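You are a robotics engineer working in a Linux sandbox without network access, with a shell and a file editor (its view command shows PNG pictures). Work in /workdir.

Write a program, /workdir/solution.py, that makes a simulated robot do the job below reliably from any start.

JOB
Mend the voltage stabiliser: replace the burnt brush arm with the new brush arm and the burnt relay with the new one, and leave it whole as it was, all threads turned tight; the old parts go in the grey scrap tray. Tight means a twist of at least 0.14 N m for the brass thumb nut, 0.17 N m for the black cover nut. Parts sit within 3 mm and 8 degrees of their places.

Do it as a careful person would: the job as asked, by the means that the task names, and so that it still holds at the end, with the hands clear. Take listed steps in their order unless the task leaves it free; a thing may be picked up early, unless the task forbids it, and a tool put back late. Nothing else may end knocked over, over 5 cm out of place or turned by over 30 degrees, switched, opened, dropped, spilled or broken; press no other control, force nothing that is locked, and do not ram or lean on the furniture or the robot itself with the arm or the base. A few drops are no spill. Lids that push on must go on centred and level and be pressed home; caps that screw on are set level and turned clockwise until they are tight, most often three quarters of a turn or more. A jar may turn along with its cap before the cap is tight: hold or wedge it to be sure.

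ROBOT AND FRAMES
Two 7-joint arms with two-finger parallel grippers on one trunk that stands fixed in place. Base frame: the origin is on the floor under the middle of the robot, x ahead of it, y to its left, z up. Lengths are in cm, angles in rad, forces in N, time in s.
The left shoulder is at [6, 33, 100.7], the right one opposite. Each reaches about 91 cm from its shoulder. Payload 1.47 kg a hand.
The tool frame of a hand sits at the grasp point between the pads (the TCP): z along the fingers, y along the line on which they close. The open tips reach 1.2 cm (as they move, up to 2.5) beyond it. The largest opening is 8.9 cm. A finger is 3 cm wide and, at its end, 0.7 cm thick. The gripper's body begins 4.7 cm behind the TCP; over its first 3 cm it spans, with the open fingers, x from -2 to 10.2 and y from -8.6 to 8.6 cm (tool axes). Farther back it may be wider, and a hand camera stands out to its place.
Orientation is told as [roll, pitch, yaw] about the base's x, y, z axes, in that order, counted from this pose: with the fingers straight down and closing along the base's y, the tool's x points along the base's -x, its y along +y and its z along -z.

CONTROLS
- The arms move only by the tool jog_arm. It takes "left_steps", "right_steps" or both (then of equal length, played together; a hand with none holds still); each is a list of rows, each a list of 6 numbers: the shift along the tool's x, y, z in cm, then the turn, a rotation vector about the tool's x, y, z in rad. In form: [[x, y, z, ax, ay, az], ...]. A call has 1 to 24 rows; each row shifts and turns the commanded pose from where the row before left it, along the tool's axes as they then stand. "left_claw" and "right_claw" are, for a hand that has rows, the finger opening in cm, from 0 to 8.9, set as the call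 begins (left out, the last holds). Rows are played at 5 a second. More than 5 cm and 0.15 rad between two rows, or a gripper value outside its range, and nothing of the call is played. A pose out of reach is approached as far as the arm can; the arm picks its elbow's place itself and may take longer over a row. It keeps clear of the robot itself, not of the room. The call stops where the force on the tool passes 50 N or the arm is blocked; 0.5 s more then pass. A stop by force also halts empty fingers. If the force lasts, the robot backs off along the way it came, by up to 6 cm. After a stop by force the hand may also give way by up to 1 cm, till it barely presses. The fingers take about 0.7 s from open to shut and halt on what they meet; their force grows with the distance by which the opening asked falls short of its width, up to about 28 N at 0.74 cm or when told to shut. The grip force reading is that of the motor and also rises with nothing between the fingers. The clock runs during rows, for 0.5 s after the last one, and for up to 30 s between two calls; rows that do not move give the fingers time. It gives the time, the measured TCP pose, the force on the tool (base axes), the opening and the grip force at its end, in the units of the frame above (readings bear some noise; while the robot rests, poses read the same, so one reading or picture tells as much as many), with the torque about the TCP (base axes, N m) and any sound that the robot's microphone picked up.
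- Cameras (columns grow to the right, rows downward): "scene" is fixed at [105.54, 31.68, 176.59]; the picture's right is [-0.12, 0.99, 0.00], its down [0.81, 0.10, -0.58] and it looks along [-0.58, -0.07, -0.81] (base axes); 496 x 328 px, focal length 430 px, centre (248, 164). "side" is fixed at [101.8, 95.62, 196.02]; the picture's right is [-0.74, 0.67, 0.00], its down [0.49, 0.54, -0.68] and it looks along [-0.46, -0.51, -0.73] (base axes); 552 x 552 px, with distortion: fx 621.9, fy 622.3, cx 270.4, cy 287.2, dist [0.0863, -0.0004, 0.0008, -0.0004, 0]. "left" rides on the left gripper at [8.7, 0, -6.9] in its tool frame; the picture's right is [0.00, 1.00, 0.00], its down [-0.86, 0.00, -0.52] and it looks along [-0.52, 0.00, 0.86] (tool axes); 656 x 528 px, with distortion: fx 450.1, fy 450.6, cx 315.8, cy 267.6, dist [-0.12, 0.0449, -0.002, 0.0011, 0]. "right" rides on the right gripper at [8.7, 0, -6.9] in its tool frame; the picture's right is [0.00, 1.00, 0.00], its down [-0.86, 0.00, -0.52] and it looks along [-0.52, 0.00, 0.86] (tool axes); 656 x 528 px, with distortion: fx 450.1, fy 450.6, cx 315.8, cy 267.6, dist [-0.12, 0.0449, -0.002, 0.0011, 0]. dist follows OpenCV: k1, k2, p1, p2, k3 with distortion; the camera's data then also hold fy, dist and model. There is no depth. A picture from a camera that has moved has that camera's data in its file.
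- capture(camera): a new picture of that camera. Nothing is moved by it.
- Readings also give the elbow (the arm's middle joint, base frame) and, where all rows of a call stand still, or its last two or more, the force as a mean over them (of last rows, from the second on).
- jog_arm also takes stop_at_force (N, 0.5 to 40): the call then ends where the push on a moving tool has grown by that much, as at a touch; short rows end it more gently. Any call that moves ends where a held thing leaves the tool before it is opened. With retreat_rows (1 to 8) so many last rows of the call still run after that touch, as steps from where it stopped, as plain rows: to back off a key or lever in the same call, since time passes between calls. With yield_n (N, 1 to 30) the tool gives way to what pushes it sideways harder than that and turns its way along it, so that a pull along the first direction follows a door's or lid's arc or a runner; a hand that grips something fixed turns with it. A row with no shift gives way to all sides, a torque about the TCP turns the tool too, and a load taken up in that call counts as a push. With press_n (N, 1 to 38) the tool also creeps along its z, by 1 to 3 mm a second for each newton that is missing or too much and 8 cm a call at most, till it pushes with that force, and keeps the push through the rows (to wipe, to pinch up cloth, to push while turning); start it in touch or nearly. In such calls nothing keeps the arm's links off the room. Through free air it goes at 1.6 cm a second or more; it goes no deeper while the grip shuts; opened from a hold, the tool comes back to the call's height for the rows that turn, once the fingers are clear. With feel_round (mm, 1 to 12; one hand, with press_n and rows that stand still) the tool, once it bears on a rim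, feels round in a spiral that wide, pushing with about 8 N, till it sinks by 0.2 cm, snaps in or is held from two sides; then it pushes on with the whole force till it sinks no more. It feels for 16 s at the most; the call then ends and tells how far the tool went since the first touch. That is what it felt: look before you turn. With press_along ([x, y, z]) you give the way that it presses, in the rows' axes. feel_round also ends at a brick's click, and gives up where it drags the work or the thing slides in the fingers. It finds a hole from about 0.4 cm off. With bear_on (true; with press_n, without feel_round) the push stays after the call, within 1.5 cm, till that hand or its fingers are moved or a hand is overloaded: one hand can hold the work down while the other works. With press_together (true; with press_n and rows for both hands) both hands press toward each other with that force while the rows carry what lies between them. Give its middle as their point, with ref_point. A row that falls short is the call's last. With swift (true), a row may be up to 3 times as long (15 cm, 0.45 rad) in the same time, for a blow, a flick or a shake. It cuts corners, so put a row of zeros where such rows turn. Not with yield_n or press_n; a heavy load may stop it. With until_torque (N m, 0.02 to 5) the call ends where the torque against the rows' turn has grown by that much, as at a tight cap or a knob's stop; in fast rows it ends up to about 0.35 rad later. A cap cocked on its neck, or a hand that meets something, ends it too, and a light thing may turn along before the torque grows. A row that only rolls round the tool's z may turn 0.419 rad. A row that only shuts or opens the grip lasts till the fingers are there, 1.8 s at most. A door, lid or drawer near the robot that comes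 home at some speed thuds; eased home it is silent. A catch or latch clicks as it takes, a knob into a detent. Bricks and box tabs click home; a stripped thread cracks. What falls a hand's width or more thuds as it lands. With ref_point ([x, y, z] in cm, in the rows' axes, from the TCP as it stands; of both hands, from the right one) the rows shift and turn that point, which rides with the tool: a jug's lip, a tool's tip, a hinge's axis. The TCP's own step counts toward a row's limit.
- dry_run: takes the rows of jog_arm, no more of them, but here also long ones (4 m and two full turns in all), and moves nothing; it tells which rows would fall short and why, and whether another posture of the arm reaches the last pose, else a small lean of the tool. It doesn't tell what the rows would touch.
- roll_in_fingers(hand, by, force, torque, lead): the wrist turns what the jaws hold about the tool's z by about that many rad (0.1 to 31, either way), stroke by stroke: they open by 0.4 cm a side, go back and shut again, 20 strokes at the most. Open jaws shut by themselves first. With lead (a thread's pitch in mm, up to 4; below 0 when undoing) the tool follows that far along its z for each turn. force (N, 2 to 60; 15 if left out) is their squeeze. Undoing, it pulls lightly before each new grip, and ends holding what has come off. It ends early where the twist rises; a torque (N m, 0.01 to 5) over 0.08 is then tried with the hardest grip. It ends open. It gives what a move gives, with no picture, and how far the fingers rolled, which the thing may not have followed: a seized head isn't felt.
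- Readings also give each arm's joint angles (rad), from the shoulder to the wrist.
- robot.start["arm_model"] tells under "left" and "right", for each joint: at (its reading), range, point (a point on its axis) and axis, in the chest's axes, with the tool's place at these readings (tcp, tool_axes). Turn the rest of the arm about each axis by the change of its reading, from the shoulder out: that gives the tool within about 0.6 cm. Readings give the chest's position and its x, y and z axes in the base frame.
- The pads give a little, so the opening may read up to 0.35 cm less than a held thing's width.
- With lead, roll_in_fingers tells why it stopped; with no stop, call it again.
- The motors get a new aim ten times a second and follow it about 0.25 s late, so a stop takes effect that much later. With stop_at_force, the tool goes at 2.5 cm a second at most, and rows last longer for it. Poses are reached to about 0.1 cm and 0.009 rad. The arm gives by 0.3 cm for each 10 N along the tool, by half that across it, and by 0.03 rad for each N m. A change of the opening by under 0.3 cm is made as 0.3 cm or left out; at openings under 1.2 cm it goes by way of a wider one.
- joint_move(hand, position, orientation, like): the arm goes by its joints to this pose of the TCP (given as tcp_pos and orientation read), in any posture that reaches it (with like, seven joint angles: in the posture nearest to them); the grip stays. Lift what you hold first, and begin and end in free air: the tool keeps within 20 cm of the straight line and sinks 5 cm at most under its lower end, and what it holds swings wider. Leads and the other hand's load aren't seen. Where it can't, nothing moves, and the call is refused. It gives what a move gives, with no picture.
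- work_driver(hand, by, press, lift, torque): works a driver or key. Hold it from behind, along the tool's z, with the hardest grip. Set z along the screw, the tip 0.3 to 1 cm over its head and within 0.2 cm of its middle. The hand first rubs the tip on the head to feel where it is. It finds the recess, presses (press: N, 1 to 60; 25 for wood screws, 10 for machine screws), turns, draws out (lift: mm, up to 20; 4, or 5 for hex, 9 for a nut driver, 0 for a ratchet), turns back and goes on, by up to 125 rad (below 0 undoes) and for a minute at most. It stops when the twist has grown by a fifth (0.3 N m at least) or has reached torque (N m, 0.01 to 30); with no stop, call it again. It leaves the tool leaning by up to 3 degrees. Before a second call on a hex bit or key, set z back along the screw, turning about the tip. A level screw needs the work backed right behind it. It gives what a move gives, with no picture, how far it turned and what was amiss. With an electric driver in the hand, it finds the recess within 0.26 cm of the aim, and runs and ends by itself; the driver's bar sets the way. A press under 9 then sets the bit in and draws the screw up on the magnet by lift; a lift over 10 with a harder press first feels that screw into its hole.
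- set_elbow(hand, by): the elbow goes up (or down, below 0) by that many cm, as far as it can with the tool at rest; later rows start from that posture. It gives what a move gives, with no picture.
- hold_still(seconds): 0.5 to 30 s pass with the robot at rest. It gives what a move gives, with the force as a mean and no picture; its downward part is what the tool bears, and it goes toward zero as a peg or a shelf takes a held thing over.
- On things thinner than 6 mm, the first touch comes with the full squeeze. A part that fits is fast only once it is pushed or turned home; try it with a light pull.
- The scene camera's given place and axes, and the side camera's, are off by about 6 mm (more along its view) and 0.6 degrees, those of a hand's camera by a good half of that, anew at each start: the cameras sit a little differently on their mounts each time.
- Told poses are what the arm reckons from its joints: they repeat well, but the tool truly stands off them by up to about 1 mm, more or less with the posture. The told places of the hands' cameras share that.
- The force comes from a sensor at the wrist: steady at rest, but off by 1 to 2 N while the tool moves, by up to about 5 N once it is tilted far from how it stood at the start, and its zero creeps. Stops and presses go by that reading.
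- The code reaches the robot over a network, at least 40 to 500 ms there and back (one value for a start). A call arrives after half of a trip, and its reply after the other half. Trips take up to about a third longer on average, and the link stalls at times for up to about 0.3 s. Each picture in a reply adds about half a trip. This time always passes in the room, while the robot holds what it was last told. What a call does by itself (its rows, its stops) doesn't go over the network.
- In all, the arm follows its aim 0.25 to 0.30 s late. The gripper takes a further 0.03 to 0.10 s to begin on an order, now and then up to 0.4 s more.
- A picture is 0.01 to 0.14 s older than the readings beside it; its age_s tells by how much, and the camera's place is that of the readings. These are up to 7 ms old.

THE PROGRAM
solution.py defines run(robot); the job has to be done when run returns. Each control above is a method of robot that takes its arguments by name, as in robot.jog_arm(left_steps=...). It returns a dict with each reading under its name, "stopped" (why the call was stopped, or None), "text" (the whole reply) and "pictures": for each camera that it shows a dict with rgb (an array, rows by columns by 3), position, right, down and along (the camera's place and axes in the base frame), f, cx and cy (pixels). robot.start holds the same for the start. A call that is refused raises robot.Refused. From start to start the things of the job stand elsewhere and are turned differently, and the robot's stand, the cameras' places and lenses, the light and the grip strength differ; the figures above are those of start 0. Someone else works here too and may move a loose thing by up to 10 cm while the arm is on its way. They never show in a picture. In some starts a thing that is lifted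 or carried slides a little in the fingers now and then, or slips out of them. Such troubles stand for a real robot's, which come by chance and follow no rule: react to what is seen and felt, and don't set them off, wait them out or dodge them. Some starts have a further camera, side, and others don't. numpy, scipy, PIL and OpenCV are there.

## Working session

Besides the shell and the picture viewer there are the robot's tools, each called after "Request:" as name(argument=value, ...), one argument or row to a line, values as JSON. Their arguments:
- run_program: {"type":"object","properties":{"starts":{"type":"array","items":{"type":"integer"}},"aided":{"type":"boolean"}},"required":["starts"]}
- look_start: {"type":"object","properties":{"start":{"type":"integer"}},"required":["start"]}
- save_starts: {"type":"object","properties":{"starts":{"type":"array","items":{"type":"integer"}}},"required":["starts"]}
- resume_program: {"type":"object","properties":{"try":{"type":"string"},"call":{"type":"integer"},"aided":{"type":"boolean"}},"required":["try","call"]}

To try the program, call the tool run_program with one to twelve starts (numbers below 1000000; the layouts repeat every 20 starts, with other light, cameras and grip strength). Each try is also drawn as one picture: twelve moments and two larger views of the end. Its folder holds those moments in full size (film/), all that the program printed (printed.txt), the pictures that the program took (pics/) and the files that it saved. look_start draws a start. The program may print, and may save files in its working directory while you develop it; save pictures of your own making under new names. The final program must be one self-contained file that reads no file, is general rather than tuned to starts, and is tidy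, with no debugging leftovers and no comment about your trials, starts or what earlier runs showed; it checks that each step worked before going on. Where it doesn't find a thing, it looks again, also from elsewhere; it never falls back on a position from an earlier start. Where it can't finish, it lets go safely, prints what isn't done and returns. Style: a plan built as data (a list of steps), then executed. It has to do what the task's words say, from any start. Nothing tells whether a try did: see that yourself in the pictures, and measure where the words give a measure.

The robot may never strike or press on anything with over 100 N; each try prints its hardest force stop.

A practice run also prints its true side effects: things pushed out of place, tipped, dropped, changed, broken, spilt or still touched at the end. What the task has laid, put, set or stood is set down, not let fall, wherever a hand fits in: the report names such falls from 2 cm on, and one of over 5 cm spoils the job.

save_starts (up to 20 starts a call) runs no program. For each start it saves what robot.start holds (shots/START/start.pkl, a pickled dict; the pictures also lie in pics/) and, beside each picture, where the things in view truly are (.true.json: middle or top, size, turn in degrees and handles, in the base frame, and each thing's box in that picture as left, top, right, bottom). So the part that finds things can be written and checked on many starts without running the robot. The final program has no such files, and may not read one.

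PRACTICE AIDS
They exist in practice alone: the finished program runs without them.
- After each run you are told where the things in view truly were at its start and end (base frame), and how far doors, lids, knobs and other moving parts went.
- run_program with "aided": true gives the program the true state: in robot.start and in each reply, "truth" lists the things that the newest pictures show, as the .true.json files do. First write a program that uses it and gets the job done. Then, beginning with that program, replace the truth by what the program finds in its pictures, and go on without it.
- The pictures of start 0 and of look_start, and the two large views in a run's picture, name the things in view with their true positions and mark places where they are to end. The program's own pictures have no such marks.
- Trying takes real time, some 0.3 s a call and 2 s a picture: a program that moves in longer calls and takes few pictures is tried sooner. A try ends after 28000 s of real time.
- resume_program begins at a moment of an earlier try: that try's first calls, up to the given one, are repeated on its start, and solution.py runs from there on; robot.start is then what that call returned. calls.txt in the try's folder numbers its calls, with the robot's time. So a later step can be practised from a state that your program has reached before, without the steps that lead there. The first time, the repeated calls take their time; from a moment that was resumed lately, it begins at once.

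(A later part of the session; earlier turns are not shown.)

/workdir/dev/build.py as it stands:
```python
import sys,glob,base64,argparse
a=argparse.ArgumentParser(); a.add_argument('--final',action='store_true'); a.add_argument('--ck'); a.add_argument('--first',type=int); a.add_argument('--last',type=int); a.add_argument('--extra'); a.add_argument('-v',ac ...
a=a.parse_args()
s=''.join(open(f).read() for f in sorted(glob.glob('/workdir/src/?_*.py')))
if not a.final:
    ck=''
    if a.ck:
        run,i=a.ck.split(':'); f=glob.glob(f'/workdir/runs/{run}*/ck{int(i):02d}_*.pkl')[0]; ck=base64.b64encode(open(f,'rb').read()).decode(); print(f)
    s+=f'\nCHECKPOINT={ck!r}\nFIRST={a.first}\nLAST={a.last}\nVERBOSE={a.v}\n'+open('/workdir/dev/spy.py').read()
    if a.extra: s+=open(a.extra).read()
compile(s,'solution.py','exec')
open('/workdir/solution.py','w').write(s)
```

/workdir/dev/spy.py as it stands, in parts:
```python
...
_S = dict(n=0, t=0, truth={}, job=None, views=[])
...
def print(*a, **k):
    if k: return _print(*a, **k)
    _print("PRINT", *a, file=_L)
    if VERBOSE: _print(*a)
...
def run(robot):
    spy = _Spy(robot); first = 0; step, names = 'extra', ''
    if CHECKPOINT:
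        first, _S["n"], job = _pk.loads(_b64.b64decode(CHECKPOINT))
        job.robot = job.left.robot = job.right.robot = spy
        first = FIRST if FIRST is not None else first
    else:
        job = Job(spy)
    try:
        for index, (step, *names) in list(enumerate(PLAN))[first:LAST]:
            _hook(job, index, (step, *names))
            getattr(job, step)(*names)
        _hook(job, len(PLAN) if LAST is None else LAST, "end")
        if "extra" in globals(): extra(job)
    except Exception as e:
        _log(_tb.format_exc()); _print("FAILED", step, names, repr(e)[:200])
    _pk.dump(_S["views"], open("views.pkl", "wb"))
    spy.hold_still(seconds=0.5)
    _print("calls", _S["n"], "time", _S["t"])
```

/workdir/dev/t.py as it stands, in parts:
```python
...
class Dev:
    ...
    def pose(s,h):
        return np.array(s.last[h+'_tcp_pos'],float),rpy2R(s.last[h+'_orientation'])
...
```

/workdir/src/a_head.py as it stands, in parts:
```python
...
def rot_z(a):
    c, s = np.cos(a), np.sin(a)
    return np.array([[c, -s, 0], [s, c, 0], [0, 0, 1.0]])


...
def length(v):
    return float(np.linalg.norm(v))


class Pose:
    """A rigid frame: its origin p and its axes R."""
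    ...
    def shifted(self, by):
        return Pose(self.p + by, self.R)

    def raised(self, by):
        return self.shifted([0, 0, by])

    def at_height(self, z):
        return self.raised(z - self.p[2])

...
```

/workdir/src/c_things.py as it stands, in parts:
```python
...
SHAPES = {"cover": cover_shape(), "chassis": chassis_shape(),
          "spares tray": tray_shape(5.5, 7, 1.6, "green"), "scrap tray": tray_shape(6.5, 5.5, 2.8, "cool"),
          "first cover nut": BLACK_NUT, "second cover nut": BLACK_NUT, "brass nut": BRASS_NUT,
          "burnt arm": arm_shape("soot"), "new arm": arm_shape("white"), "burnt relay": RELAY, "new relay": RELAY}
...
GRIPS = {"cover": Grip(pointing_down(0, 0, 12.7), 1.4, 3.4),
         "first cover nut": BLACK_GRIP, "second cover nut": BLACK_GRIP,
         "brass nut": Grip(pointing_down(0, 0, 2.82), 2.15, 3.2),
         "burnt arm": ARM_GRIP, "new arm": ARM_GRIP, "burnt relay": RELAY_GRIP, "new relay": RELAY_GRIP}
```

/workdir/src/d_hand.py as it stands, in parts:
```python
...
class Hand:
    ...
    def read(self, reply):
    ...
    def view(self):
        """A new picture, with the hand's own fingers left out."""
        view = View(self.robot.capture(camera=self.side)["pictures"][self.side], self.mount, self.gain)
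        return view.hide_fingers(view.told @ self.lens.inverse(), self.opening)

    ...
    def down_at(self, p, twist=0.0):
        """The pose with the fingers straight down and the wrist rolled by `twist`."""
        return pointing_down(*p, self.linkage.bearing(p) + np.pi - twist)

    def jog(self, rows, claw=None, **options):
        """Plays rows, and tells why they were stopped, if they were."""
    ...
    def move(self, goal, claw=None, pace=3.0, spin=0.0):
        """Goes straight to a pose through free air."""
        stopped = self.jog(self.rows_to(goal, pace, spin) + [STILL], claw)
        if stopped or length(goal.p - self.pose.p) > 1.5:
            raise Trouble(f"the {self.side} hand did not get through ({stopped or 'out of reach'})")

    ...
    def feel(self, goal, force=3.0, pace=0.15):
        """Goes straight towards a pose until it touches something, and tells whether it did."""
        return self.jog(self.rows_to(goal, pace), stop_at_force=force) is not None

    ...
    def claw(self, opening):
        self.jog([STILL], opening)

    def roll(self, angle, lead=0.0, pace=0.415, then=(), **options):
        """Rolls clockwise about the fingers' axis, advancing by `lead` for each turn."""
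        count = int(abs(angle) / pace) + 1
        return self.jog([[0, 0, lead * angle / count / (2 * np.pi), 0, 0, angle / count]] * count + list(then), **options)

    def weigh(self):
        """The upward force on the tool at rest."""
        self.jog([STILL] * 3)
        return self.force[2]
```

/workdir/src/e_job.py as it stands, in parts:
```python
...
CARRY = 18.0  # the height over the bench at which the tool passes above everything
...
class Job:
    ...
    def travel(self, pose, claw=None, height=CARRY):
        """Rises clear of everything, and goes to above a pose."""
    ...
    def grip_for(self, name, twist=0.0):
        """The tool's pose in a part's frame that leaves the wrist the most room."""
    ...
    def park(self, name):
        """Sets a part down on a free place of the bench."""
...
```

Request:
resume_program(
  try="runs/010_start3",
  call=221,
  aided=true,
)

```text
start 3: the program ran to its end; ended at 527 s after 61 calls; force stops 0; side effects: none; picture: runs/012_start3/film.png
truly, at the start (base frame, cm): voltage stabiliser middle [51.3, 30.6, 81.1], turned -104.0 degrees; new brush arm middle [51.3, -3.2, 77.6], turned -72.0 degrees; red steel cover middle [51.3, 30.6, 82.4], turned -104.0 degrees; new relay middle [57.0, -1.2, 78.9], turned -72.0 degrees; black cover nut middle [53.5, 22.9, 85.8], turned -104.0 degrees; black cover nut middle [49.1, 38.4, 85.8], turned -104.0 degrees; scrap top [59.5, -19.5, 76.4], turned -70.0 degrees; green spares tray middle [54.1, -2.1, 76.8], turned -72.0 degrees; grey scrap tray middle [59.5, -19.5, 77.4], turned -70.0 degrees; large screwdriver middle [86.0, 38.5, 77.1], turned -15.0 degrees; soldering iron cord middle [77.1, 33.5, 76.7]; iron temperature wheel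 middle [77.4, 64.6, 77.9], turned to 25.0 degrees (shut -125.0, open 125.0)
truly, at the end (base frame, cm): voltage stabiliser middle [50.3, 31.3, 81.1], turned -96.0 degrees; new brush arm middle [51.3, -3.2, 77.6], turned -72.0 degrees; red steel cover middle [51.1, 65.0, 81.6], turned -104.0 degrees; new relay middle [57.0, -1.2, 78.9], turned -72.0 degrees; brass thumb nut middle [51.0, 33.8, 83.8], turned 78.0 degrees; black cover nut middle [44.1, 49.0, 76.8], turned -17.0 degrees; black cover nut middle [51.1, 51.0, 76.8], turned -12.0 degrees; burnt brush arm middle [50.8, 32.3, 81.8], turned -96.0 degrees; burnt relay middle [49.0, 26.6, 80.6], turned -96.0 degrees; scrap top [59.5, -19.5, 76.4], turned -70.0 degrees; soldering iron cord middle [77.1, 33.5, 76.7]; large screwdriver middle [86.0, 38.5, 77.1], turned -15.0 degrees; wire nippers middle [85.8, 43.7, 76.7], turned 5.0 degrees; nipper handle middle [86.6, 39.0, 77.8], turned to 29.8 degrees (shut 0.0, open 30.0); green spares tray middle [54.1, -2.1, 76.8], turned -72.0 degrees; small screwdriver middle [88.3, 34.2, 76.7], turned -18.0 degrees
truly, parts that move: iron temperature wheel turns from -125 (shut) to 125 (open) degrees: 25 at the start, 25 to 25 on the way, 25 at the end; nipper handle turns from 0 (shut) to 30 (open) degrees: 29.8 at the start, 29.8 to 29.8 on the way, 29.8 at the end
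0.35 0 2.17 [(2.17, False), (2.17, False), (2.17, False), (2.17, False), (2.17, False), (2.17, False)]
0.35 0 2.13 [(0.0, True)]
0.0 0 2.09 [(0.0, True)]
0.0 0 2.09 [(0.0, True)]
0.35 1.8 2.09 [(1.79, True)]
0.0 1.8 2.09 [(1.82, True)]
calls 282 time 526.9
```

```bash
cd /workdir/dev; grep -v "match\|PRINT\|capture" ../runs/012_start3/log.txt | grep -v "TRUE [vnrg]\|TRUE b[lu]" | cut -c1-150 | head -50
```

```text
STEP 10 end call 221 t0 bench 75.89 mount [-0.0949, -0.0124, -0.7329, -0.004, -0.0011, -0.0035]
  #222 t449.9 jog_arm steps=1:[0,0,0.55,0,0,0.0] -> l p[52.21,33.08,86.26] F[1.2,2.7,-0.5] Tz0.01 w2.17 q3,7=-0.504,2.552  
  #223 t451.0 jog_arm steps=1:[0,0,0,0,0,0.0] claw=3.2 -> l p[52.23,32.95,86.26] F[0.41,0.62,-0.6] Tz0.0 w3.15 q3,7=-0.503,2.55  
  #224 t452.1 jog_arm steps=2:[0.08,0.1,0.35,0,0.01,0.0] -> l p[52.2,33.11,85.87] F[0.5,-0.2,-0.8] Tz0.01 w3.15 q3,7=-0.504,2.546  
  #225 t453.0 jog_arm steps=1:[-0.02,-0.02,-0.04,0,0,0.0] -> l p[52.2,33.1,85.87] F[0.3,-0.2,-0.7] Tz0.01 w3.15 q3,7=-0.504,2.546  
  #226 t454.4 jog_arm steps=1:[0,0,0,0,0,0.0] claw=0.0 -> l p[52.19,33.07,85.99] F[0.07,-0.2,-0.63] Tz0.0 w2.17 q3,7=-0.504,2.548  
  #227 t457.7 jog_arm steps=13:[0,0,-1.0,0,0,0.0] -> l p[52.29,33.09,86.96] F[0.5,-0.2,-0.4] Tz0.01 w2.17 q3,7=-0.501,2.559  
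  #228 t460.6 jog_arm steps=11:[0,0,0,0,0,0.0] -> l p[52.22,33.13,86.97] F[0.3,-0.1,-0.6] Tz0.01 w2.17 q3,7=-0.497,2.559  
  #229 t463.5 jog_arm steps=11:[0,0,0,0,0,0.0] -> l p[52.26,33.11,86.99] F[0.3,-0.5,-0.7] Tz0.01 w2.17 q3,7=-0.494,2.56  
  #230 t466.4 jog_arm steps=11:[0,0,0,0,0,0.0] -> l p[52.23,33.05,86.89] F[0.2,-0.2,-0.8] Tz0.01 w2.17 q3,7=-0.49,2.56  
  #231 t469.3 jog_arm steps=11:[0,0,0,0,0,0.0] -> l p[52.18,33.06,86.89] F[0.5,-0.3,-0.7] Tz0.01 w2.17 q3,7=-0.487,2.562  
  #232 t472.2 jog_arm steps=11:[0,0,0,0,0,0.0] -> l p[52.23,33.05,86.96] F[0.4,-0.2,-1.1] Tz0.01 w2.17 q3,7=-0.482,2.562  
  #233 t473.1 jog_arm steps=1:[0.03,0.01,0.05,0,0,0.0] -> l p[52.23,33.05,86.87] F[0.3,-0.2,-1.1] Tz0.01 w2.17 q3,7=-0.482,2.562  
  #234 t474.2 jog_arm steps=1:[0.02,0.01,-0.03,0,0,0.0] -> l p[52.13,33.09,86.97] F[0.3,-0.1,-1.1] Tz0.0 w2.17 q3,7=-0.483,2.562  
  #235 t475.1 jog_arm steps=1:[-0.04,0.02,0.04,0,0,0.0] -> l p[52.28,33.12,86.93] F[0.4,-0.2,-1.1] Tz0.0 w2.17 q3,7=-0.483,2.56  
  #236 t476.0 jog_arm steps=1:[0.02,-0.03,0.01,0,0,0.0] -> l p[52.27,33.11,86.94] F[0.5,0.0,-1.4] Tz0.01 w2.17 q3,7=-0.483,2.56  
  #237 t476.9 jog_arm steps=1:[0.02,-0.03,0.02,0,0,0.0] -> l p[52.2,33.05,86.84] F[0.6,0.1,-1.2] Tz0.01 w2.17 q3,7=-0.482,2.562  
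  #238 t479.8 jog_arm steps=11:[0,0.03,1.03,0,0,0.0] stop_at_force=3 -> l p[52.17,33.11,86.01] F[0.5,0.1,-0.5] Tz0.01 w2.13 q3,7=-0.572,2.538 STOP sto
       TRUE brass thumb nut 52.3 33.1 83.8 82.0 0
  #240 t481.3 jog_arm steps=1:[0,0,0,0,0,0.0] claw=3.2 -> l p[52.16,33.11,86.0] F[0.33,0.02,-0.48] Tz0.01 w3.23 q3,7=-0.572,2.538  
  #241 t482.4 jog_arm steps=2:[-0.06,0,0.09,0,0,0.0] -> l p[52.24,33.02,85.89] F[0.7,-0.1,-0.5] Tz0.01 w3.23 q3,7=-0.572,2.548  
  #242 t483.3 jog_arm steps=1:[0.05,0.03,-0.02,0.01,0,0.0] -> l p[52.23,33.12,86.02] F[0.5,-0.4,-0.7] Tz0.0 w3.23 q3,7=-0.572,2.536  
  #243 t484.2 jog_arm steps=1:[0,-0.03,0.08,0,0,0.0] -> l p[52.22,33.09,85.91] F[0.4,-0.4,-0.8] Tz0.01 w3.23 q3,7=-0.572,2.534  
  #244 t485.4 jog_arm steps=1:[0,0,0,0,0,0.0] claw=0.0 -> l p[52.2,33.06,85.92] F[0.25,-0.17,-0.48] Tz0.01 w2.13 q3,7=-0.571,2.534  
  #245 t487.3 jog_arm steps=13:[0,0,-1.0,0,0,0.0] -> l p[52.17,33.09,88.93] F[0.1,0.4,-0.6] Tz0.0 w0.0 q3,7=-0.576,2.571 STOP stopped in row 7 (left h
  #246 t488.9 jog_arm steps=1:[0,0,0,0,0,0.0] claw=3.2 -> l p[52.15,33.1,88.91] F[0.23,0.44,-0.69] Tz0.01 w3.19 q3,7=-0.576,2.571  
       TRUE brass thumb nut 51.9 33.3 83.8 77.0 0
  #248 t490.0 jog_arm steps=1:[0,0,0,0,0,0.0] claw=3.2 -> l p[52.16,33.1,88.91] F[0.29,0.42,-0.67] Tz0.01 w3.19 q3,7=-0.576,2.571  
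  #249 t491.1 jog_arm steps=2:[-0.07,0,2.65,0,0,-0.0] -> l p[52.21,33.09,86.29] F[0.2,0.1,-0.5] Tz0.01 w3.19 q3,7=-0.567,2.541  
  #250 t492.4 jog_arm steps=1:[0,0,0,0,0,0.0] claw=0.0 -> l p[52.19,33.05,86.3] F[-0.05,-0.49,-0.17] Tz0.01 w2.09 q3,7=-0.567,2.541  
  #251 t494.4 jog_arm steps=13:[0,0,-1.0,0,0,0.0] -> l p[52.27,33.07,89.04] F[0.4,0.1,-0.6] Tz0.01 w0.0 q3,7=-0.571,2.573 STOP stopped in row 6 (left 
  #252 t495.7 jog_arm steps=1:[0,0,0,0,0,0.0] claw=3.2 -> l p[52.27,33.07,89.05] F[0.5,0.07,-0.52] Tz0.01 w3.19 q3,7=-0.571,2.573  
       TRUE brass thumb nut 51.6 33.5 83.8 78.0 0
  #254 t496.9 jog_arm steps=1:[0,0,0,0,0,0.0] claw=3.2 -> l p[52.27,33.07,89.05] F[0.53,0.06,-0.57] Tz0.01 w3.19 q3,7=-0.571,2.573  
  #255 t498.1 jog_arm steps=2:[0.05,-0.03,2.79,0,0,0.0] -> l p[52.19,33.07,86.25] F[0.2,0.4,-0.5] Tz0.01 w3.19 q3,7=-0.56,2.541  
  #256 t499.2 jog_arm steps=1:[0,0,0,0,0,0.0] claw=0.0 -> l p[52.2,33.08,86.26] F[0.29,0.14,-0.37] Tz0.02 w2.09 q3,7=-0.56,2.543  
  #257 t500.9 jog_arm steps=13:[0,0,-1.0,0,0,0.0] -> l p[52.24,33.07,89.08] F[-0.5,0.2,-0.7] Tz0.0 w0.0 q3,7=-0.565,2.573 STOP stopped in row 6 (left 
  #258 t502.2 jog_arm steps=1:[0,0,0,0,0,0.0] claw=3.2 -> l p[52.24,33.08,89.04] F[0.46,0.11,-0.58] Tz0.01 w3.19 q3,7=-0.564,2.573  
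       TRUE brass thumb nut 51.3 33.7 83.8 78.0 0
  #260 t503.3 jog_arm steps=1:[0,0,0,0,0,0.0] claw=3.2 -> l p[52.24,33.08,89.05] F[0.5,0.09,-0.48] Tz0.01 w3.19 q3,7=-0.564,2.573  
  #261 t504.6 jog_arm steps=3:[0.02,-0.03,3.14,0,0,0.0] -> l p[52.26,33.04,85.87] F[0.2,0.5,-0.5] Tz0.01 w3.19 q3,7=-0.553,2.538  
  #262 t505.5 jog_arm steps=1:[0.06,0.01,-0.04,0,0,0.0] -> l p[52.16,33.09,86.01] F[0.3,0.0,-0.6] Tz0.0 w3.19 q3,7=-0.553,2.539  
  #263 t506.4 jog_arm steps=1:[-0.03,0.01,0.07,0,0,0.0] -> l p[52.23,33.04,85.89] F[0.5,0.1,-0.8] Tz0.01 w3.19 q3,7=-0.553,2.538  
  #264 t507.3 jog_arm steps=1:[0.02,0.01,-0.01,0,0,0.0] -> l p[52.22,33.05,85.9] F[0.2,0.2,-0.8] Tz0.01 w3.19 q3,7=-0.553,2.539  
  #265 t508.2 jog_arm steps=1:[0.01,0.01,0,0,0,0.0] -> l p[52.2,33.2,85.89] F[0.6,-0.1,-0.7] Tz0.01 w3.19 q3,7=-0.553,2.536  
  #266 t509.1 jog_arm steps=1:[-0.03,-0.05,-0.01,0,0,0.0] -> l p[52.2,33.07,85.91] F[0.2,-0.1,-0.4] Tz0.01 w3.19 q3,7=-0.553,2.553  
  #267 t511.0 jog_arm steps=1:[0,0,0,0,0,0.0] claw=1.8 -> l p[52.19,33.06,85.91] F[0.37,0.04,-0.31] Tz0.01 w2.09 q3,7=-0.553,2.553  
  #268 t512.6 jog_arm steps=13:[0,0,-1.0,0,0,0.0] -> l p[52.24,33.04,88.47] F[0.3,0.2,-0.8] Tz0.01 w1.79 q3,7=-0.559,2.58 STOP stopped in row 6 (left 
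  #269 t513.9 jog_arm steps=1:[0,0,0,0,0,0.0] claw=3.2 -> l p[52.24,33.04,88.48] F[0.43,-0.11,-0.88] Tz0.01 w3.19 q3,7=-0.557,2.58  
       TRUE brass thumb nut 51.0 33.8 83.8 78.0 0
```

```bash
cd /workdir/dev; cat > x1.py <<'E'

def true_pose(job,name):
    job.left.view()
    return [t for t in _S["views"][-1]["truth"] if t["name"]==name]
def extra(job):
    h=job.left
    h.jog([[0,0,0.55,0,0,0]]); base=h.pose
    h.claw(3.2); h.move(base.raised(-0.55)); h.claw(0)
    job.grasp=job.grasp.shifted([0,0,-0.1])
    job.park("brass nut")
    for trial in range(18):
        up=(0.2,0.5,0.8)[trial%3]
        h.move(h.down_at(np.r_[job.at["brass nut"].p[:2],job.bench+8],0),4.0)
        t=true_pose(job,"brass thumb nut")[0]
        if t['tilt']>5: print('tilted',t); break
        goal=h.down_at(np.r_[np.array(t['centre'][:2])-[0.05,0.1],job.bench+2.56+up],(trial%5-2)*0.1)
        h.move(goal.raised(3),3.2); h.move(goal,pace=1); h.claw(0); w=h.opening
        try:
            h.move(goal.raised(4.5)); h.move(goal.raised(4.5).shifted([4,0,0]),pace=0.4); h.move(goal.raised(4.5),pace=0.4); h.move(goal,pace=1)
            print(up,w,'held',h.opening)
        except Trouble as e: print(up,w,'LOST',h.pose.p-goal.p)
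        h.claw(3.2)
E
python build.py --ck 010_start3:10 --last 10 --extra x1.py -v
```

```text
/workdir/runs/010_start3/ck10_221.pkl
```

Request:
resume_program(
  try="runs/010_start3",
  call=221,
  aided=true,
)

```text
start 3: the program ran to its end; ended at 456 s after 6 calls; force stops 0; side effects: none; picture: runs/013_start3/film.png
truly, at the start (base frame, cm): voltage stabiliser middle [51.3, 30.6, 81.1], turned -104.0 degrees; new brush arm middle [51.3, -3.2, 77.6], turned -72.0 degrees; red steel cover middle [51.3, 30.6, 82.4], turned -104.0 degrees; new relay middle [57.0, -1.2, 78.9], turned -72.0 degrees; black cover nut middle [53.5, 22.9, 85.8], turned -104.0 degrees; black cover nut middle [49.1, 38.4, 85.8], turned -104.0 degrees; scrap top [59.5, -19.5, 76.4], turned -70.0 degrees; green spares tray middle [54.1, -2.1, 76.8], turned -72.0 degrees; grey scrap tray middle [59.5, -19.5, 77.4], turned -70.0 degrees; large screwdriver middle [86.0, 38.5, 77.1], turned -15.0 degrees; soldering iron cord middle [77.1, 33.5, 76.7]; iron temperature wheel middle [77.4, 64.6, 77.9], turned to 25.0 degrees (shut -125.0, open 125.0)
truly, at the end (base frame, cm): voltage stabiliser middle [50.9, 30.8, 81.1], turned -101.0 degrees; new brush arm middle [51.3, -3.2, 77.6], turned -72.0 degrees; red steel cover middle [51.1, 65.0, 81.6], turned -104.0 degrees; new relay middle [57.0, -1.2, 78.9], turned -72.0 degrees; brass thumb nut middle [51.8, 33.2, 83.8], turned 77.0 degrees; black cover nut middle [44.1, 49.0, 76.8], turned -17.0 degrees; black cover nut middle [51.1, 51.0, 76.8], turned -12.0 degrees; burnt brush arm middle [51.5, 31.7, 81.8], turned -101.0 degrees; burnt relay middle [49.2, 26.2, 80.6], turned -101.0 degrees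; scrap top [59.5, -19.5, 76.4], turned -70.0 degrees; soldering iron cord middle [77.1, 33.5, 76.7]; large screwdriver middle [86.0, 38.5, 77.1], turned -15.0 degrees; wire nippers middle [85.8, 43.7, 76.7], turned 5.0 degrees; nipper handle middle [86.6, 39.0, 77.8], turned to 29.8 degrees (shut 0.0, open 30.0); green spares tray middle [54.1, -2.1, 76.8], turned -72.0 degrees; small screwdriver middle [88.3, 34.2, 76.7], turned -18.0 degrees
truly, parts that move: iron temperature wheel turns from -125 (shut) to 125 (open) degrees: 25 at the start, 25 to 25 on the way, 25 at the end; nipper handle turns from 0 (shut) to 30 (open) degrees: 29.8 at the start, 29.8 to 29.8 on the way, 29.8 at the end
FAILED extra  Trouble('the left hand did not get through (stopped in row 4 (left hand): the held thing left the tool; the commanded pose is now the measured one)')
calls 227 time 456.0
```

```bash
cd /workdir/dev; sed -i 's/h.claw(3.2); h.move(base.raised(-0.55)); h.claw(0)/h.claw(3.2); h.roll(2.5); h.move(h.pose.at_height(base.p[2]-0.55)); h.claw(0); h.roll(-2.5,0.4); h.jog([[0,0,-0.6,0,0,0]]); print(h.weigh())/' x1.py; python build.py --ck 010_start3:10 --last 10 --extra x1.py -v
```

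```text
/workdir/runs/010_start3/ck10_221.pkl
```

Request:
resume_program(
  try="runs/010_start3",
  call=221,
  aided=true,
)

```text
start 3: the program ran to its end; ended at 746 s after 189 calls; force stops 0; side effects: none; picture: runs/014_start3/film.png
truly, at the start (base frame, cm): voltage stabiliser middle [51.3, 30.6, 81.1], turned -104.0 degrees; new brush arm middle [51.3, -3.2, 77.6], turned -72.0 degrees; red steel cover middle [51.3, 30.6, 82.4], turned -104.0 degrees; new relay middle [57.0, -1.2, 78.9], turned -72.0 degrees; black cover nut middle [53.5, 22.9, 85.8], turned -104.0 degrees; black cover nut middle [49.1, 38.4, 85.8], turned -104.0 degrees; scrap top [59.5, -19.5, 76.4], turned -70.0 degrees; green spares tray middle [54.1, -2.1, 76.8], turned -72.0 degrees; grey scrap tray middle [59.5, -19.5, 77.4], turned -70.0 degrees; large screwdriver middle [86.0, 38.5, 77.1], turned -15.0 degrees; soldering iron cord middle [77.1, 33.5, 76.7]; iron temperature wheel middle [77.4, 64.6, 77.9], turned to 25.0 degrees (shut -125.0, open 125.0)
truly, at the end (base frame, cm): voltage stabiliser middle [51.3, 30.6, 81.1], turned -104.0 degrees; new brush arm middle [51.3, -3.2, 77.6], turned -72.0 degrees; red steel cover middle [51.1, 65.0, 81.6], turned -104.0 degrees; new relay middle [57.0, -1.2, 78.9], turned -72.0 degrees; brass thumb nut middle [59.2, 46.3, 76.7], turned -25.0 degrees; black cover nut middle [44.1, 49.0, 76.8], turned -17.0 degrees; black cover nut middle [51.1, 51.0, 76.8], turned -12.0 degrees; burnt brush arm middle [51.9, 31.5, 81.8], turned -104.0 degrees; burnt relay middle [49.4, 26.1, 80.6], turned -104.0 degrees; scrap top [59.5, -19.5, 76.4], turned -70.0 degrees; large screwdriver middle [86.0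, 38.5, 77.1], turned -15.0 degrees; soldering iron cord middle [77.1, 33.5, 76.7]; wire nippers middle [85.8, 43.7, 76.7], turned 5.0 degrees; black meter lead middle [82.3, 58.1, 76.3]; nipper handle middle [86.6, 39.0, 77.8], turned to 29.8 degrees (shut 0.0, open 30.0); tweezer leaf middle [85.2, 57.9, 76.9], turned to 3.2 degrees (shut 0.0, open 3.0)
truly, parts that move: iron temperature wheel turns from -125 (shut) to 125 (open) degrees: 25 at the start, 25 to 25 on the way, 25 at the end; nipper handle turns from 0 (shut) to 30 (open) degrees: 29.8 at the start, 29.8 to 29.8 on the way, 29.8 at the end; tweezer leaf turns from 0 (shut) to 3 (open) degrees: 3.2 at the start, 3.2 to 3.2 on the way, 3.2 at the end
-1.27
0.2 2.13 held 2.13
0.5 2.09 held 2.09
0.8 2.13 held 2.13
0.2 2.17 held 2.17
0.5 2.2 held 2.2
0.8 2.17 held 2.17
0.2 2.09 held 2.09
0.5 2.13 LOST [-0.03  0.02  4.51]
0.8 2.13 held 2.13
0.2 2.17 held 2.17
0.5 2.2 held 2.2
0.8 2.17 LOST [-0.02 -0.07  4.51]
0.2 2.09 held 2.09
0.5 2.13 held 2.13
0.8 2.17 held 2.17
0.2 2.2 held 2.2
0.5 2.17 held 2.17
0.8 2.13 held 2.13
calls 410 time 745.8
```

```bash
cd /workdir/dev; grep -v "match" ../runs/014_start3/log.txt | grep -v "TRUE [vnrg]\|TRUE b[lu]" | grep -B5 -A5 LOST | cut -c1-230
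```

```text
       TRUE brass thumb nut 59.2 47.3 76.7 -15.0 0
  #308 t587.5 jog_arm steps=2:[-0.15,0.87,1.9,0,0,0.02] claw=3.2 -> l p[59.14,47.12,81.94] F[1.0,-0.3,-0.4] Tz0.01 w3.19 q3,7=-0.44,-0.176  
  #309 t589.0 jog_arm steps=4:[0.03,-0.06,2.99,-0.01,0,-0.0] -> l p[59.17,47.24,78.94] F[0.6,0.0,-0.8] Tz0.01 w3.19 q3,7=-0.408,-0.209  
  #310 t590.1 jog_arm steps=1:[0,0,0,0,0,0.0] claw=0.0 -> l p[59.16,47.23,78.93] F[0.37,0.08,-0.46] Tz0.01 w2.13 q3,7=-0.408,-0.209  
  #311 t591.4 jog_arm steps=3:[-0.02,0.04,-4.52,0.01,0,0.0] -> l p[59.12,47.22,83.46] F[0.7,-0.1,-0.4] Tz0.01 w0.0 q3,7=-0.476,-0.185 STOP stopped in row 3 (left hand): the held thing left the tool; the commanded pose is now the m
PRINT 0.5 2.13 LOST [-0.03  0.02  4.51]
  #312 t592.6 jog_arm steps=1:[0,0,0,0,0,0.0] claw=3.2 -> l p[59.12,47.23,83.46] F[0.76,0.05,-0.57] Tz0.01 w3.19 q3,7=-0.476,-0.185  
  #313 t593.9 jog_arm steps=2:[0.12,-0.78,-0.43,0,0,-0.01] claw=4.0 -> l p[59.04,47.99,83.82] F[0.2,0.2,-0.4] Tz0.01 w3.99 q3,7=-0.483,-0.183  
  #314 t593.9 capture camera=left ->   
       TRUE brass thumb nut 59.0 47.1 76.7 -22.0 0
  #315 t595.3 jog_arm steps=2:[-0.36,0.93,1.57,0,0,0.12] claw=3.2 -> l p[58.9,47.02,82.33] F[0.8,0.0,-0.2] Tz0.01 w3.19 q3,7=-0.449,-0.288  
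--
       TRUE brass thumb nut 59.0 46.9 76.7 -27.0 0
  #345 t643.7 jog_arm steps=2:[-0.48,1.16,1.61,0,0,-0.08] claw=3.2 -> l p[58.91,46.77,82.26] F[0.7,0.4,-0.1] Tz0.01 w3.19 q3,7=-0.461,-0.093  
  #346 t645.4 jog_arm steps=5:[0.05,-0.02,3.01,0,0,-0.0] -> l p[59.01,46.78,79.21] F[0.6,0.4,-0.4] Tz0.01 w3.19 q3,7=-0.464,-0.133  
  #347 t646.5 jog_arm steps=1:[0,0,0,0,0,0.0] claw=0.0 -> l p[58.99,46.79,79.29] F[0.45,-0.07,-0.32] Tz0.01 w2.17 q3,7=-0.466,-0.131  
  #348 t648.1 jog_arm steps=3:[-0.04,-0.02,-4.46,0,0,-0.0] -> l p[58.93,46.73,83.76] F[0.7,0.1,-0.5] Tz0.0 w0.0 q3,7=-0.501,-0.087 STOP stopped in row 3 (left hand): the held thing left the tool; the commanded pose is now the meas
PRINT 0.8 2.17 LOST [-0.02 -0.07  4.51]
  #349 t649.4 jog_arm steps=1:[0,0,0,0,0,0.0] claw=3.2 -> l p[58.93,46.73,83.74] F[0.52,0.35,-0.46] Tz0.0 w3.19 q3,7=-0.501,-0.087  
  #350 t650.5 jog_arm steps=2:[0.54,-1.17,-0.14,0,0,0.08] claw=4.0 -> l p[59.07,48.0,83.89] F[0.7,0.6,-0.3] Tz0.01 w3.99 q3,7=-0.485,-0.185  
  #351 t650.5 capture camera=left ->   
       TRUE brass thumb nut 59.0 46.7 76.7 -23.0 0
  #352 t651.9 jog_arm steps=2:[-0.49,1.31,2.24,0,0,0.03] claw=3.2 -> l p[58.88,46.64,81.65] F[1.2,0.5,-0.5] Tz0.01 w3.19 q3,7=-0.461,-0.202  
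```

```bash
cd /workdir/dev; cat > x1.py <<'E'

def true_pose(job,name,near):
    job.left.view()
    T=[t for t in _S["views"][-1]["truth"] if t["name"]==name]
    return min(T,key=lambda t:length(np.array(t['centre'])-near)) if T else None
def extra(job):
    h=job.left
    h.roll(-0.2,0.4); h.jog([[0,0,0.25,0,0,0]]); h.claw(3.2); job.held=None
    for name,tn,n in (("first cover nut","black cover nut",12),("new arm","new brush arm",9),("new relay","new relay",9),("cover","red steel cover",8)):
        job.travel(job.at[name]@job.grip_for(name),GRIPS[name].opening,CARRY+3); out=[]
        for trial in range(n):
            t=true_pose(job,tn,job.at[name].p)
            if t['tilt']>5: out.append(('tilted',t['centre'],t['tilt'])); break
            R=rot_z(np.radians(t['yaw'])); job.at[name]=Pose(np.array(t['centre'])-R@SHAPES[name].corners.mean(0)-[0.05,0.1,0.11],R)
            goal=job.at[name]@job.grip_for(name)
            if name=="first cover nut": goal=goal.raised(0.4*(trial%2))
            h.move(goal.raised(3),GRIPS[name].opening); h.move(goal,pace=1); h.claw(0); w=h.opening; t0=_S['t']
            try:
                h.move(goal.raised(3.5),pace=1)
                for k in range(2):
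                    h.move(goal.raised(3.5).shifted([0,-9*(name=="first cover nut")+9*(name=="cover"),8*(name[0]=='n')]),pace=1.5); h.move(goal.raised(3.5),pace=1.5)
                t1=true_pose(job,tn,job.at[name].p); d=np.array(t1['centre'])-t['centre']-(h.pose.p-goal.p)
                out.append('ok' if length(d)<0.2 and t1['tilt']<3 else f"SLID{d.round(1)} t{t1['tilt']} w{w}/{h.opening}")
                h.move(goal.raised(0.9),pace=1); h.feel(goal.raised(-0.5),3,0.2)
            except Trouble as e: out.append(f"LOST dt{_S['t']-t0:.1f} {(h.pose.p-goal.p).round(1)}")
            h.claw(GRIPS[name].opening); h.move(goal.raised(4))
        print(name,out)
E
python build.py --ck 010_start3:10 --last 10 --extra x1.py -v
```

```text
/workdir/runs/010_start3/ck10_221.pkl
```

Request:
resume_program(
  try="runs/010_start3",
  call=221,
  aided=true,
)

```text
start 3: the program ran to its end; ended at 587 s after 100 calls; force stops 7, the hardest at 73 N; side effects: vs cover is still touched; picture: runs/015_start3/film.png
truly, at the start (base frame, cm): voltage stabiliser middle [51.3, 30.6, 81.1], turned -104.0 degrees; new brush arm middle [51.3, -3.2, 77.6], turned -72.0 degrees; red steel cover middle [51.3, 30.6, 82.4], turned -104.0 degrees; new relay middle [57.0, -1.2, 78.9], turned -72.0 degrees; black cover nut middle [53.5, 22.9, 85.8], turned -104.0 degrees; black cover nut middle [49.1, 38.4, 85.8], turned -104.0 degrees; scrap top [59.5, -19.5, 76.4], turned -70.0 degrees; green spares tray middle [54.1, -2.1, 76.8], turned -72.0 degrees; grey scrap tray middle [59.5, -19.5, 77.4], turned -70.0 degrees; large screwdriver middle [86.0, 38.5, 77.1], turned -15.0 degrees; soldering iron cord middle [77.1, 33.5, 76.7]; iron temperature wheel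 middle [77.4, 64.6, 77.9], turned to 25.0 degrees (shut -125.0, open 125.0)
truly, at the end (base frame, cm): voltage stabiliser middle [51.3, 30.6, 81.1], turned -104.0 degrees; new brush arm middle [51.3, -3.2, 77.6], turned -72.0 degrees; red steel cover middle [52.9, 67.6, 81.6], turned -103.0 degrees; new relay middle [57.0, -1.2, 78.9], turned -72.0 degrees; brass thumb nut middle [56.1, 30.8, 82.0], turned 107.0 degrees; black cover nut middle [44.1, 49.0, 76.8], turned -17.0 degrees; black cover nut middle [49.6, 54.4, 76.8], turned -12.0 degrees; burnt brush arm middle [51.9, 31.6, 81.8], turned -104.0 degrees; burnt relay middle [49.4, 26.2, 80.6], turned -104.0 degrees; scrap top [59.5, -19.5, 76.4], turned -70.0 degrees; large screwdriver middle [86.0, 38.5, 77.1], turned -15.0 degrees; black meter lead middle [82.3, 58.1, 76.3]; soldering iron middle [83.4, 64.5, 77.2], turned 0.0 degrees; soldering iron cord middle [77.1, 33.5, 76.7]; tweezer leaf middle [85.2, 57.9, 76.9], turned to 3.2 degrees (shut 0.0, open 3.0); wire nippers middle [85.8, 43.7, 76.7], turned 5.0 degrees
truly, parts that move: iron temperature wheel turns from -125 (shut) to 125 (open) degrees: 25 at the start, 25 to 25 on the way, 25 at the end; nipper handle turns from 0 (shut) to 30 (open) degrees: 29.8 at the start, 29.8 to 29.8 on the way, 29.8 at the end; tweezer leaf turns from 0 (shut) to 3 (open) degrees: 3.2 at the start, 3.2 to 3.2 on the way, 3.2 at the end
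FAILED extra  Trouble('the left hand did not get through (stopped in row 4 (left hand): the force on the tool passed its limit at 50 N (the readings are from after the stop); the commanded pose is now the measured 
calls 321 time 587.3
```

```bash
cd /workdir/dev; grep -v "match" ../runs/015_start3/log.txt | grep -v "TRUE [vnrg]\|TRUE bu" | head -32 | cut -c1-190; grep STOP ../runs/015_start3/log.txt | cut -c1-170 | tail -8
```

```text
STEP 10 end call 221 t0 bench 75.89 mount [-0.0949, -0.0124, -0.7329, -0.004, -0.0011, -0.0035]
  #222 t449.9 jog_arm steps=1:[0,0,-0.01,0,0,-0.2] -> l p[52.24,32.93,86.87] F[0.3,-0.1,-1.2] Tz0.0 w2.17 q3,7=-0.517,2.758  
  #223 t450.8 jog_arm steps=1:[0,0,0.25,0,0,0.0] -> l p[52.27,32.93,86.87] F[-0.8,-0.7,4.2] Tz0.0 w2.17 q3,7=-0.517,2.754  
  #224 t452.3 jog_arm steps=1:[0,0,0,0,0,0.0] claw=3.2 -> l p[52.26,32.94,86.86] F[0.6,-0.13,-0.6] Tz0.0 w3.15 q3,7=-0.517,2.756  
  #225 t454.0 jog_arm steps=5:[0.04,0.03,-7.03,0,0,0.0] -> l p[52.18,33.02,93.65] F[0.3,0.0,-0.9] Tz0.0 w3.15 q3,7=-0.515,2.812  
  #226 t458.3 jog_arm steps=18:[13.89,0.47,-3.19,0,0,2.43] claw=3.4 -> l p[51.05,51.04,96.76] F[0.4,-0.3,-1.0] Tz0.01 w3.5 q3,7=-0.641,-0.04  
  #227 t458.3 capture camera=left ->   
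       TRUE brass thumb nut 56.1 30.8 82.0 107.0 102
       TRUE black cover nut 44.1 49.0 76.8 -17.0 0
       TRUE black cover nut 51.1 51.0 76.8 -12.0 0
  #228 t460.7 jog_arm steps=7:[-0.03,0.07,15.02,0.01,0,0.0] claw=3.4 -> l p[51.03,50.87,81.71] F[0.4,0.1,-0.5] Tz0.01 w3.5 q3,7=-0.621,-0.199  
  #229 t462.2 jog_arm steps=4:[0.03,-0.01,2.97,0,0,0.0] -> l p[51.48,50.97,79.89] F[-4.0,-5.0,20.9] Tz0.4 w3.65 q3,7=-0.607,-0.185  
  #230 t463.5 jog_arm steps=1:[0,0,0,0,0,0.0] claw=0.0 -> l p[51.54,51.19,79.99] F[-4.61,-3.88,21.4] Tz0.01 w0.0 q3,7=-0.599,-0.209 STOP stops so far: 1, the hardest at 52 N | stopped in row
  #231 t464.3 jog_arm steps=4:[-0.54,0.06,-2.26,-0.02,-0.01,0.01] -> l p[51.25,51.09,81.1] F[0.2,0.1,-0.7] Tz0.0 w0.0 q3,7=-0.609,-0.208 STOP stops so far: 1, the hardest at 52 N | stopped i
  #232 t465.7 jog_arm steps=1:[0,0,0,0,0,0.0] claw=3.4 -> l p[51.2,51.09,81.1] F[0.34,0.1,-0.62] Tz0.0 w3.38 q3,7=-0.609,-0.209  stops so far: 1, the hardest at 52 N
  #233 t466.8 jog_arm steps=2:[-0.19,0.12,-1.64,0,-0.01,0.0] -> l p[51.08,50.93,82.73] F[0.3,-0.2,-0.9] Tz0.0 w3.38 q3,7=-0.627,-0.18  stops so far: 1, the hardest at 52 N
  #234 t466.8 capture camera=left ->   
       TRUE black cover nut 50.8 51.8 76.8 -12.0 0
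  #235 t468.1 jog_arm steps=2:[-0.02,-0.83,0.59,-0.01,0,-0.01] claw=3.4 -> l p[50.74,51.7,82.17] F[0.1,-0.1,-0.8] Tz0.01 w3.38 q3,7=-0.621,-0.208  stops so far: 1, the hardest at 52 N
  #236 t469.9 jog_arm steps=5:[0.01,0,3.03,0,0,-0.01] -> l p[51.22,51.79,80.21] F[-2.4,-3.2,19.3] Tz0.23 w3.53 q3,7=-0.611,-0.182  stops so far: 1, the hardest at 52 N
  #237 t471.4 jog_arm steps=1:[0,0,0,0,0,0.0] claw=0.0 -> l p[50.99,52.06,80.09] F[-4.0,-2.71,18.2] Tz0.01 w0.57 q3,7=-0.613,-0.187 STOP stops so far: 2, the hardest at 73 N | stopped in row
  #238 t472.9 jog_arm steps=4:[-0.32,0.18,-2.56,-0.03,-0.02,0.01] -> l p[50.68,51.76,82.46] F[0.2,0.2,-0.4] Tz0.01 w0.61 q3,7=-0.623,-0.192  stops so far: 2, the hardest at 73 N
  #239 t475.1 jog_arm steps=8:[-3.45,8.38,-0.16,0,0,0.0] -> l p[50.78,42.63,82.67] F[0.3,0.2,-0.3] Tz0.0 w0.61 q3,7=-0.586,0.052  stops so far: 2, the hardest at 73 N
  #240 t477.5 jog_arm steps=8:[3.48,-8.38,0.01,0,0,0.0] -> l p[50.78,51.75,82.61] F[0.5,0.1,-0.7] Tz0.01 w0.61 q3,7=-0.604,-0.185  stops so far: 2, the hardest at 73 N
  #241 t479.8 jog_arm steps=8:[-3.49,8.35,-0.06,0,0,-0.01] -> l p[50.78,42.73,82.71] F[0.3,0.4,-0.8] Tz0.0 w0.61 q3,7=-0.565,0.056  stops so far: 2, the hardest at 73 N
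  #242 t481.9 jog_arm steps=7:[3.44,-8.28,0.05,0,0,0.0] -> l p[50.72,51.65,82.65] F[0.4,-0.2,-0.4] Tz0.01 w0.61 q3,7=-0.634,-0.192  stops so far: 2, the hardest at 73 N
  #243 t481.9 capture camera=left ->   
       TRUE black cover nut 51.0 51.7 76.8 -12.0 0
  #244 t483.8 jog_arm steps=4:[0.05,-0.04,2.61,0,0,0.0] -> l p[50.83,51.78,80.03] F[0.5,-0.3,0.4] Tz0.01 w0.61 q3,7=-0.597,-0.236  stops so far: 2, the hardest at 73 N
  #245 t485.0 jog_arm steps=7:[-0.11,0.05,1.39,0,0,-0.01] stop_at_force=3 -> l p[50.8,51.76,80.03] F[0.6,-0.2,-0.3] Tz0.01 w0.61 q3,7=-0.597,-0.234 STOP stops so far: 2, the hardest at 73 N 
  #246 t486.3 jog_arm steps=1:[0,0,0,0,0,0.0] claw=3.4 -> l p[50.82,51.76,80.07] F[0.46,-0.32,0.21] Tz0.0 w3.38 q3,7=-0.597,-0.232  stops so far: 2, the hardest at 73 N
  #247 t487.7 jog_arm steps=3:[-0.08,0.02,-3.07,0,0,-0.01] -> l p[50.74,51.68,83.11] F[0.3,0.0,-0.7] Tz0.01 w3.38 q3,7=-0.632,-0.18  stops so far: 2, the hardest at 73 N
  #273 t525.3 jog_arm steps=10:[-0.07,0.02,1.85,-0.02,-0.01,0.0] stop_at_force=3 -> l p[50.71,53.21,80.47] F[-0.2,-0.6,1.6] Tz0.04 w2.47 q3,7=-0.599,-0.22 STOP stops so f
  #279 t531.6 jog_arm steps=1:[0,0,0,0,0,0.0] claw=0.0 -> l p[51.11,53.73,80.05] F[-4.58,-3.13,23.92] Tz0.05 w0.3 q3,7=-0.602,-0.188 STOP stops so far: 5, the hardest at 
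  #287 t545.0 jog_arm steps=9:[-0.07,0.02,1.78,0,0,-0.0] stop_at_force=3 -> l p[50.81,53.2,80.02] F[0.7,0.5,0.4] Tz0.01 w0.61 q3,7=-0.578,-0.236 STOP stops so far: 5, the
  #294 t552.9 jog_arm steps=4:[-0.36,0.06,-2.68,0,-0.01,0.0] -> l p[50.51,53.11,81.85] F[0.8,0.6,-0.9] Tz0.0 w0.0 q3,7=-0.593,-0.201 STOP stops so far: 5, the hardest at 
  #301 t561.0 jog_arm steps=4:[-0.54,0.1,-2.27,0,-0.01,0.01] -> l p[49.88,53.42,80.95] F[0.8,0.0,-0.7] Tz0.01 w0.0 q3,7=-0.585,-0.208 STOP stops so far: 5, the hardest at
  #307 t567.4 jog_arm steps=1:[0,0,0,0,0,0.0] claw=0.0 -> l p[49.62,54.16,80.0] F[-3.38,-2.89,16.19] Tz0.03 w2.17 q3,7=-0.59,-0.178 STOP stops so far: 6, the hardest at 7
  #315 t580.7 jog_arm steps=8:[0,0.02,1.41,0,0,0.0] stop_at_force=3 -> l p[49.62,53.8,80.04] F[0.5,0.2,0.2] Tz0.01 w2.13 q3,7=-0.578,-0.213 STOP stops so far: 6, the hard
  #320 t586.1 jog_arm steps=4:[0,0.03,2.99,0,0,0.0] -> l p[49.91,54.58,80.12] F[0.1,-0.5,1.0] Tz0.07 w3.46 q3,7=-0.585,-0.187 STOP stops so far: 7, the hardest at 73 N | 
```

```bash
cd /workdir/dev; python - <<'E'
p='spy.py'; s=open(p).read()
s=s.replace("    try:\n        for index","    try:\n        if 'before' in globals(): before(job)\n        for index")
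open(p,'w').write(s)
E
cat > x1.py <<'E'

def before(job):
    h=job.left
    h.jog([[0,0,0.55,0,0,0]]); base=h.pose
    h.claw(3.2); h.roll(2.5); h.move(h.pose.at_height(base.p[2]-0.55)); h.claw(0); h.roll(-2.5,0.4); h.jog([[0,0,-0.6,0,0,0]]); h.weigh()
    job.grasp=job.grasp.shifted([0,0,-0.1])
E
python build.py --ck 010_start3:10 --extra x1.py -v
```

```text
/workdir/runs/010_start3/ck10_221.pkl
```

Request:
resume_program(
  try="runs/010_start3",
  call=221,
  aided=true,
)

```text
start 3: the program ran to its end; ended at 644 s after 141 calls; force stops 0; side effects: vs case is still touched; picture: runs/016_start3/film.png
truly, at the start (base frame, cm): voltage stabiliser middle [51.3, 30.6, 81.1], turned -104.0 degrees; new brush arm middle [51.3, -3.2, 77.6], turned -72.0 degrees; red steel cover middle [51.3, 30.6, 82.4], turned -104.0 degrees; new relay middle [57.0, -1.2, 78.9], turned -72.0 degrees; black cover nut middle [53.5, 22.9, 85.8], turned -104.0 degrees; black cover nut middle [49.1, 38.4, 85.8], turned -104.0 degrees; scrap top [59.5, -19.5, 76.4], turned -70.0 degrees; green spares tray middle [54.1, -2.1, 76.8], turned -72.0 degrees; grey scrap tray middle [59.5, -19.5, 77.4], turned -70.0 degrees; large screwdriver middle [86.0, 38.5, 77.1], turned -15.0 degrees; soldering iron cord middle [77.1, 33.5, 76.7]; iron temperature wheel middle [77.4, 64.6, 77.9], turned to 25.0 degrees (shut -125.0, open 125.0)
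truly, at the end (base frame, cm): voltage stabiliser middle [51.3, 30.6, 81.1], turned -104.0 degrees; new brush arm middle [50.8, 32.7, 81.8], turned -168.0 degrees; red steel cover middle [51.1, 65.0, 81.6], turned -104.0 degrees; new relay middle [57.0, -1.2, 78.9], turned -72.0 degrees; brass thumb nut middle [52.3, 33.1, 83.8], turned -63.0 degrees; black cover nut middle [44.1, 49.0, 76.8], turned -17.0 degrees; black cover nut middle [51.1, 51.0, 76.8], turned -12.0 degrees; burnt brush arm middle [61.4, -18.5, 77.0], turned 136.0 degrees; burnt relay middle [49.4, 26.2, 80.6], turned -104.0 degrees; scrap top [59.5, -19.5, 76.4], turned -70.0 degrees; green spares tray middle [54.1, -2.1, 76.8], turned -72.0 degrees; soldering iron cord middle [77.1, 33.5, 76.7]; large screwdriver middle [86.0, 38.5, 77.1], turned -15.0 degrees; nipper handle middle [86.6, 39.0, 77.8], turned to 29.8 degrees (shut 0.0, open 30.0); small screwdriver middle [88.3, 34.2, 76.7], turned -18.0 degrees; wire nippers middle [85.8, 43.7, 76.7], turned 5.0 degrees
truly, parts that move: iron temperature wheel turns from -125 (shut) to 125 (open) degrees: 25 at the start, 25 to 25 on the way, 25 at the end; nipper handle turns from 0 (shut) to 30 (open) degrees: 29.8 at the start, 29.8 to 29.8 on the way, 29.8 at the end; tweezer leaf turns from 0 (shut) to 3 (open) degrees: 3.2 at the start, 3.2 to 3.2 on the way, 3.2 at the end
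arm touch at [-0.    0.02  2.05] -0.36 [ 0.92  0.31 -0.36]
brass nut touch at [-0.03  0.02  0.59] 1.41
   pull [ 3.3   0.1  -3.13] 0.5861581001204854
   0 0.59 [ 1.12  0.03 -0.4 ] [0.08 0.   0.02] 2.55 None
   1 0.61 [ 0.   0.4 -1. ] [-0.06  0.12  0.  ] -2.44 stopped in row 2 (left hand): the torque grew by the amount asked; the commanded pose is now the measured one
   tq -2.438 [-0.16  0.16  0.01] [-0.46  0.21 -0.56]
   tq -2.377 [-0.02  0.05 -0.07] [ 0.21  0.24 -0.29]
   tq -2.318 [-0.04  0.07 -0.07] [ 0.31  0.07 -0.8 ]
   tq -2.262 [-0.01  0.12  0.03] [ 0.83  0.21 -0.44]
   tq -2.204 [-0.01  0.14  0.05] [ 0.67  0.13 -0.36]
   tq -2.147 [0.02 0.11 0.07] [ 0.53 -0.19 -0.16]
   tq -2.086 [-0.04  0.1   0.09] [ 0.81 -0.17 -0.55]
   tq -2.028 [-0.01  0.14  0.02] [ 0.8  -0.29 -0.32]
hold touch [-0.04  0.03  0.  ] 0.2799999999999998
   hold [ 0.96 -1.44  2.08] [-0.04  0.03  0.01]
   hold [ 0.37 -2.51  4.89] [-0.04  0.04  0.01]
   hold [-0.44 -3.97  7.65] [-0.04  0.05  0.  ]
   hold [-1.3  -5.38 10.31] [-0.04  0.06  0.  ]
FAILED pull_relay [] Trouble('the burnt relay is no longer where it was')
calls 362 time 643.9
```

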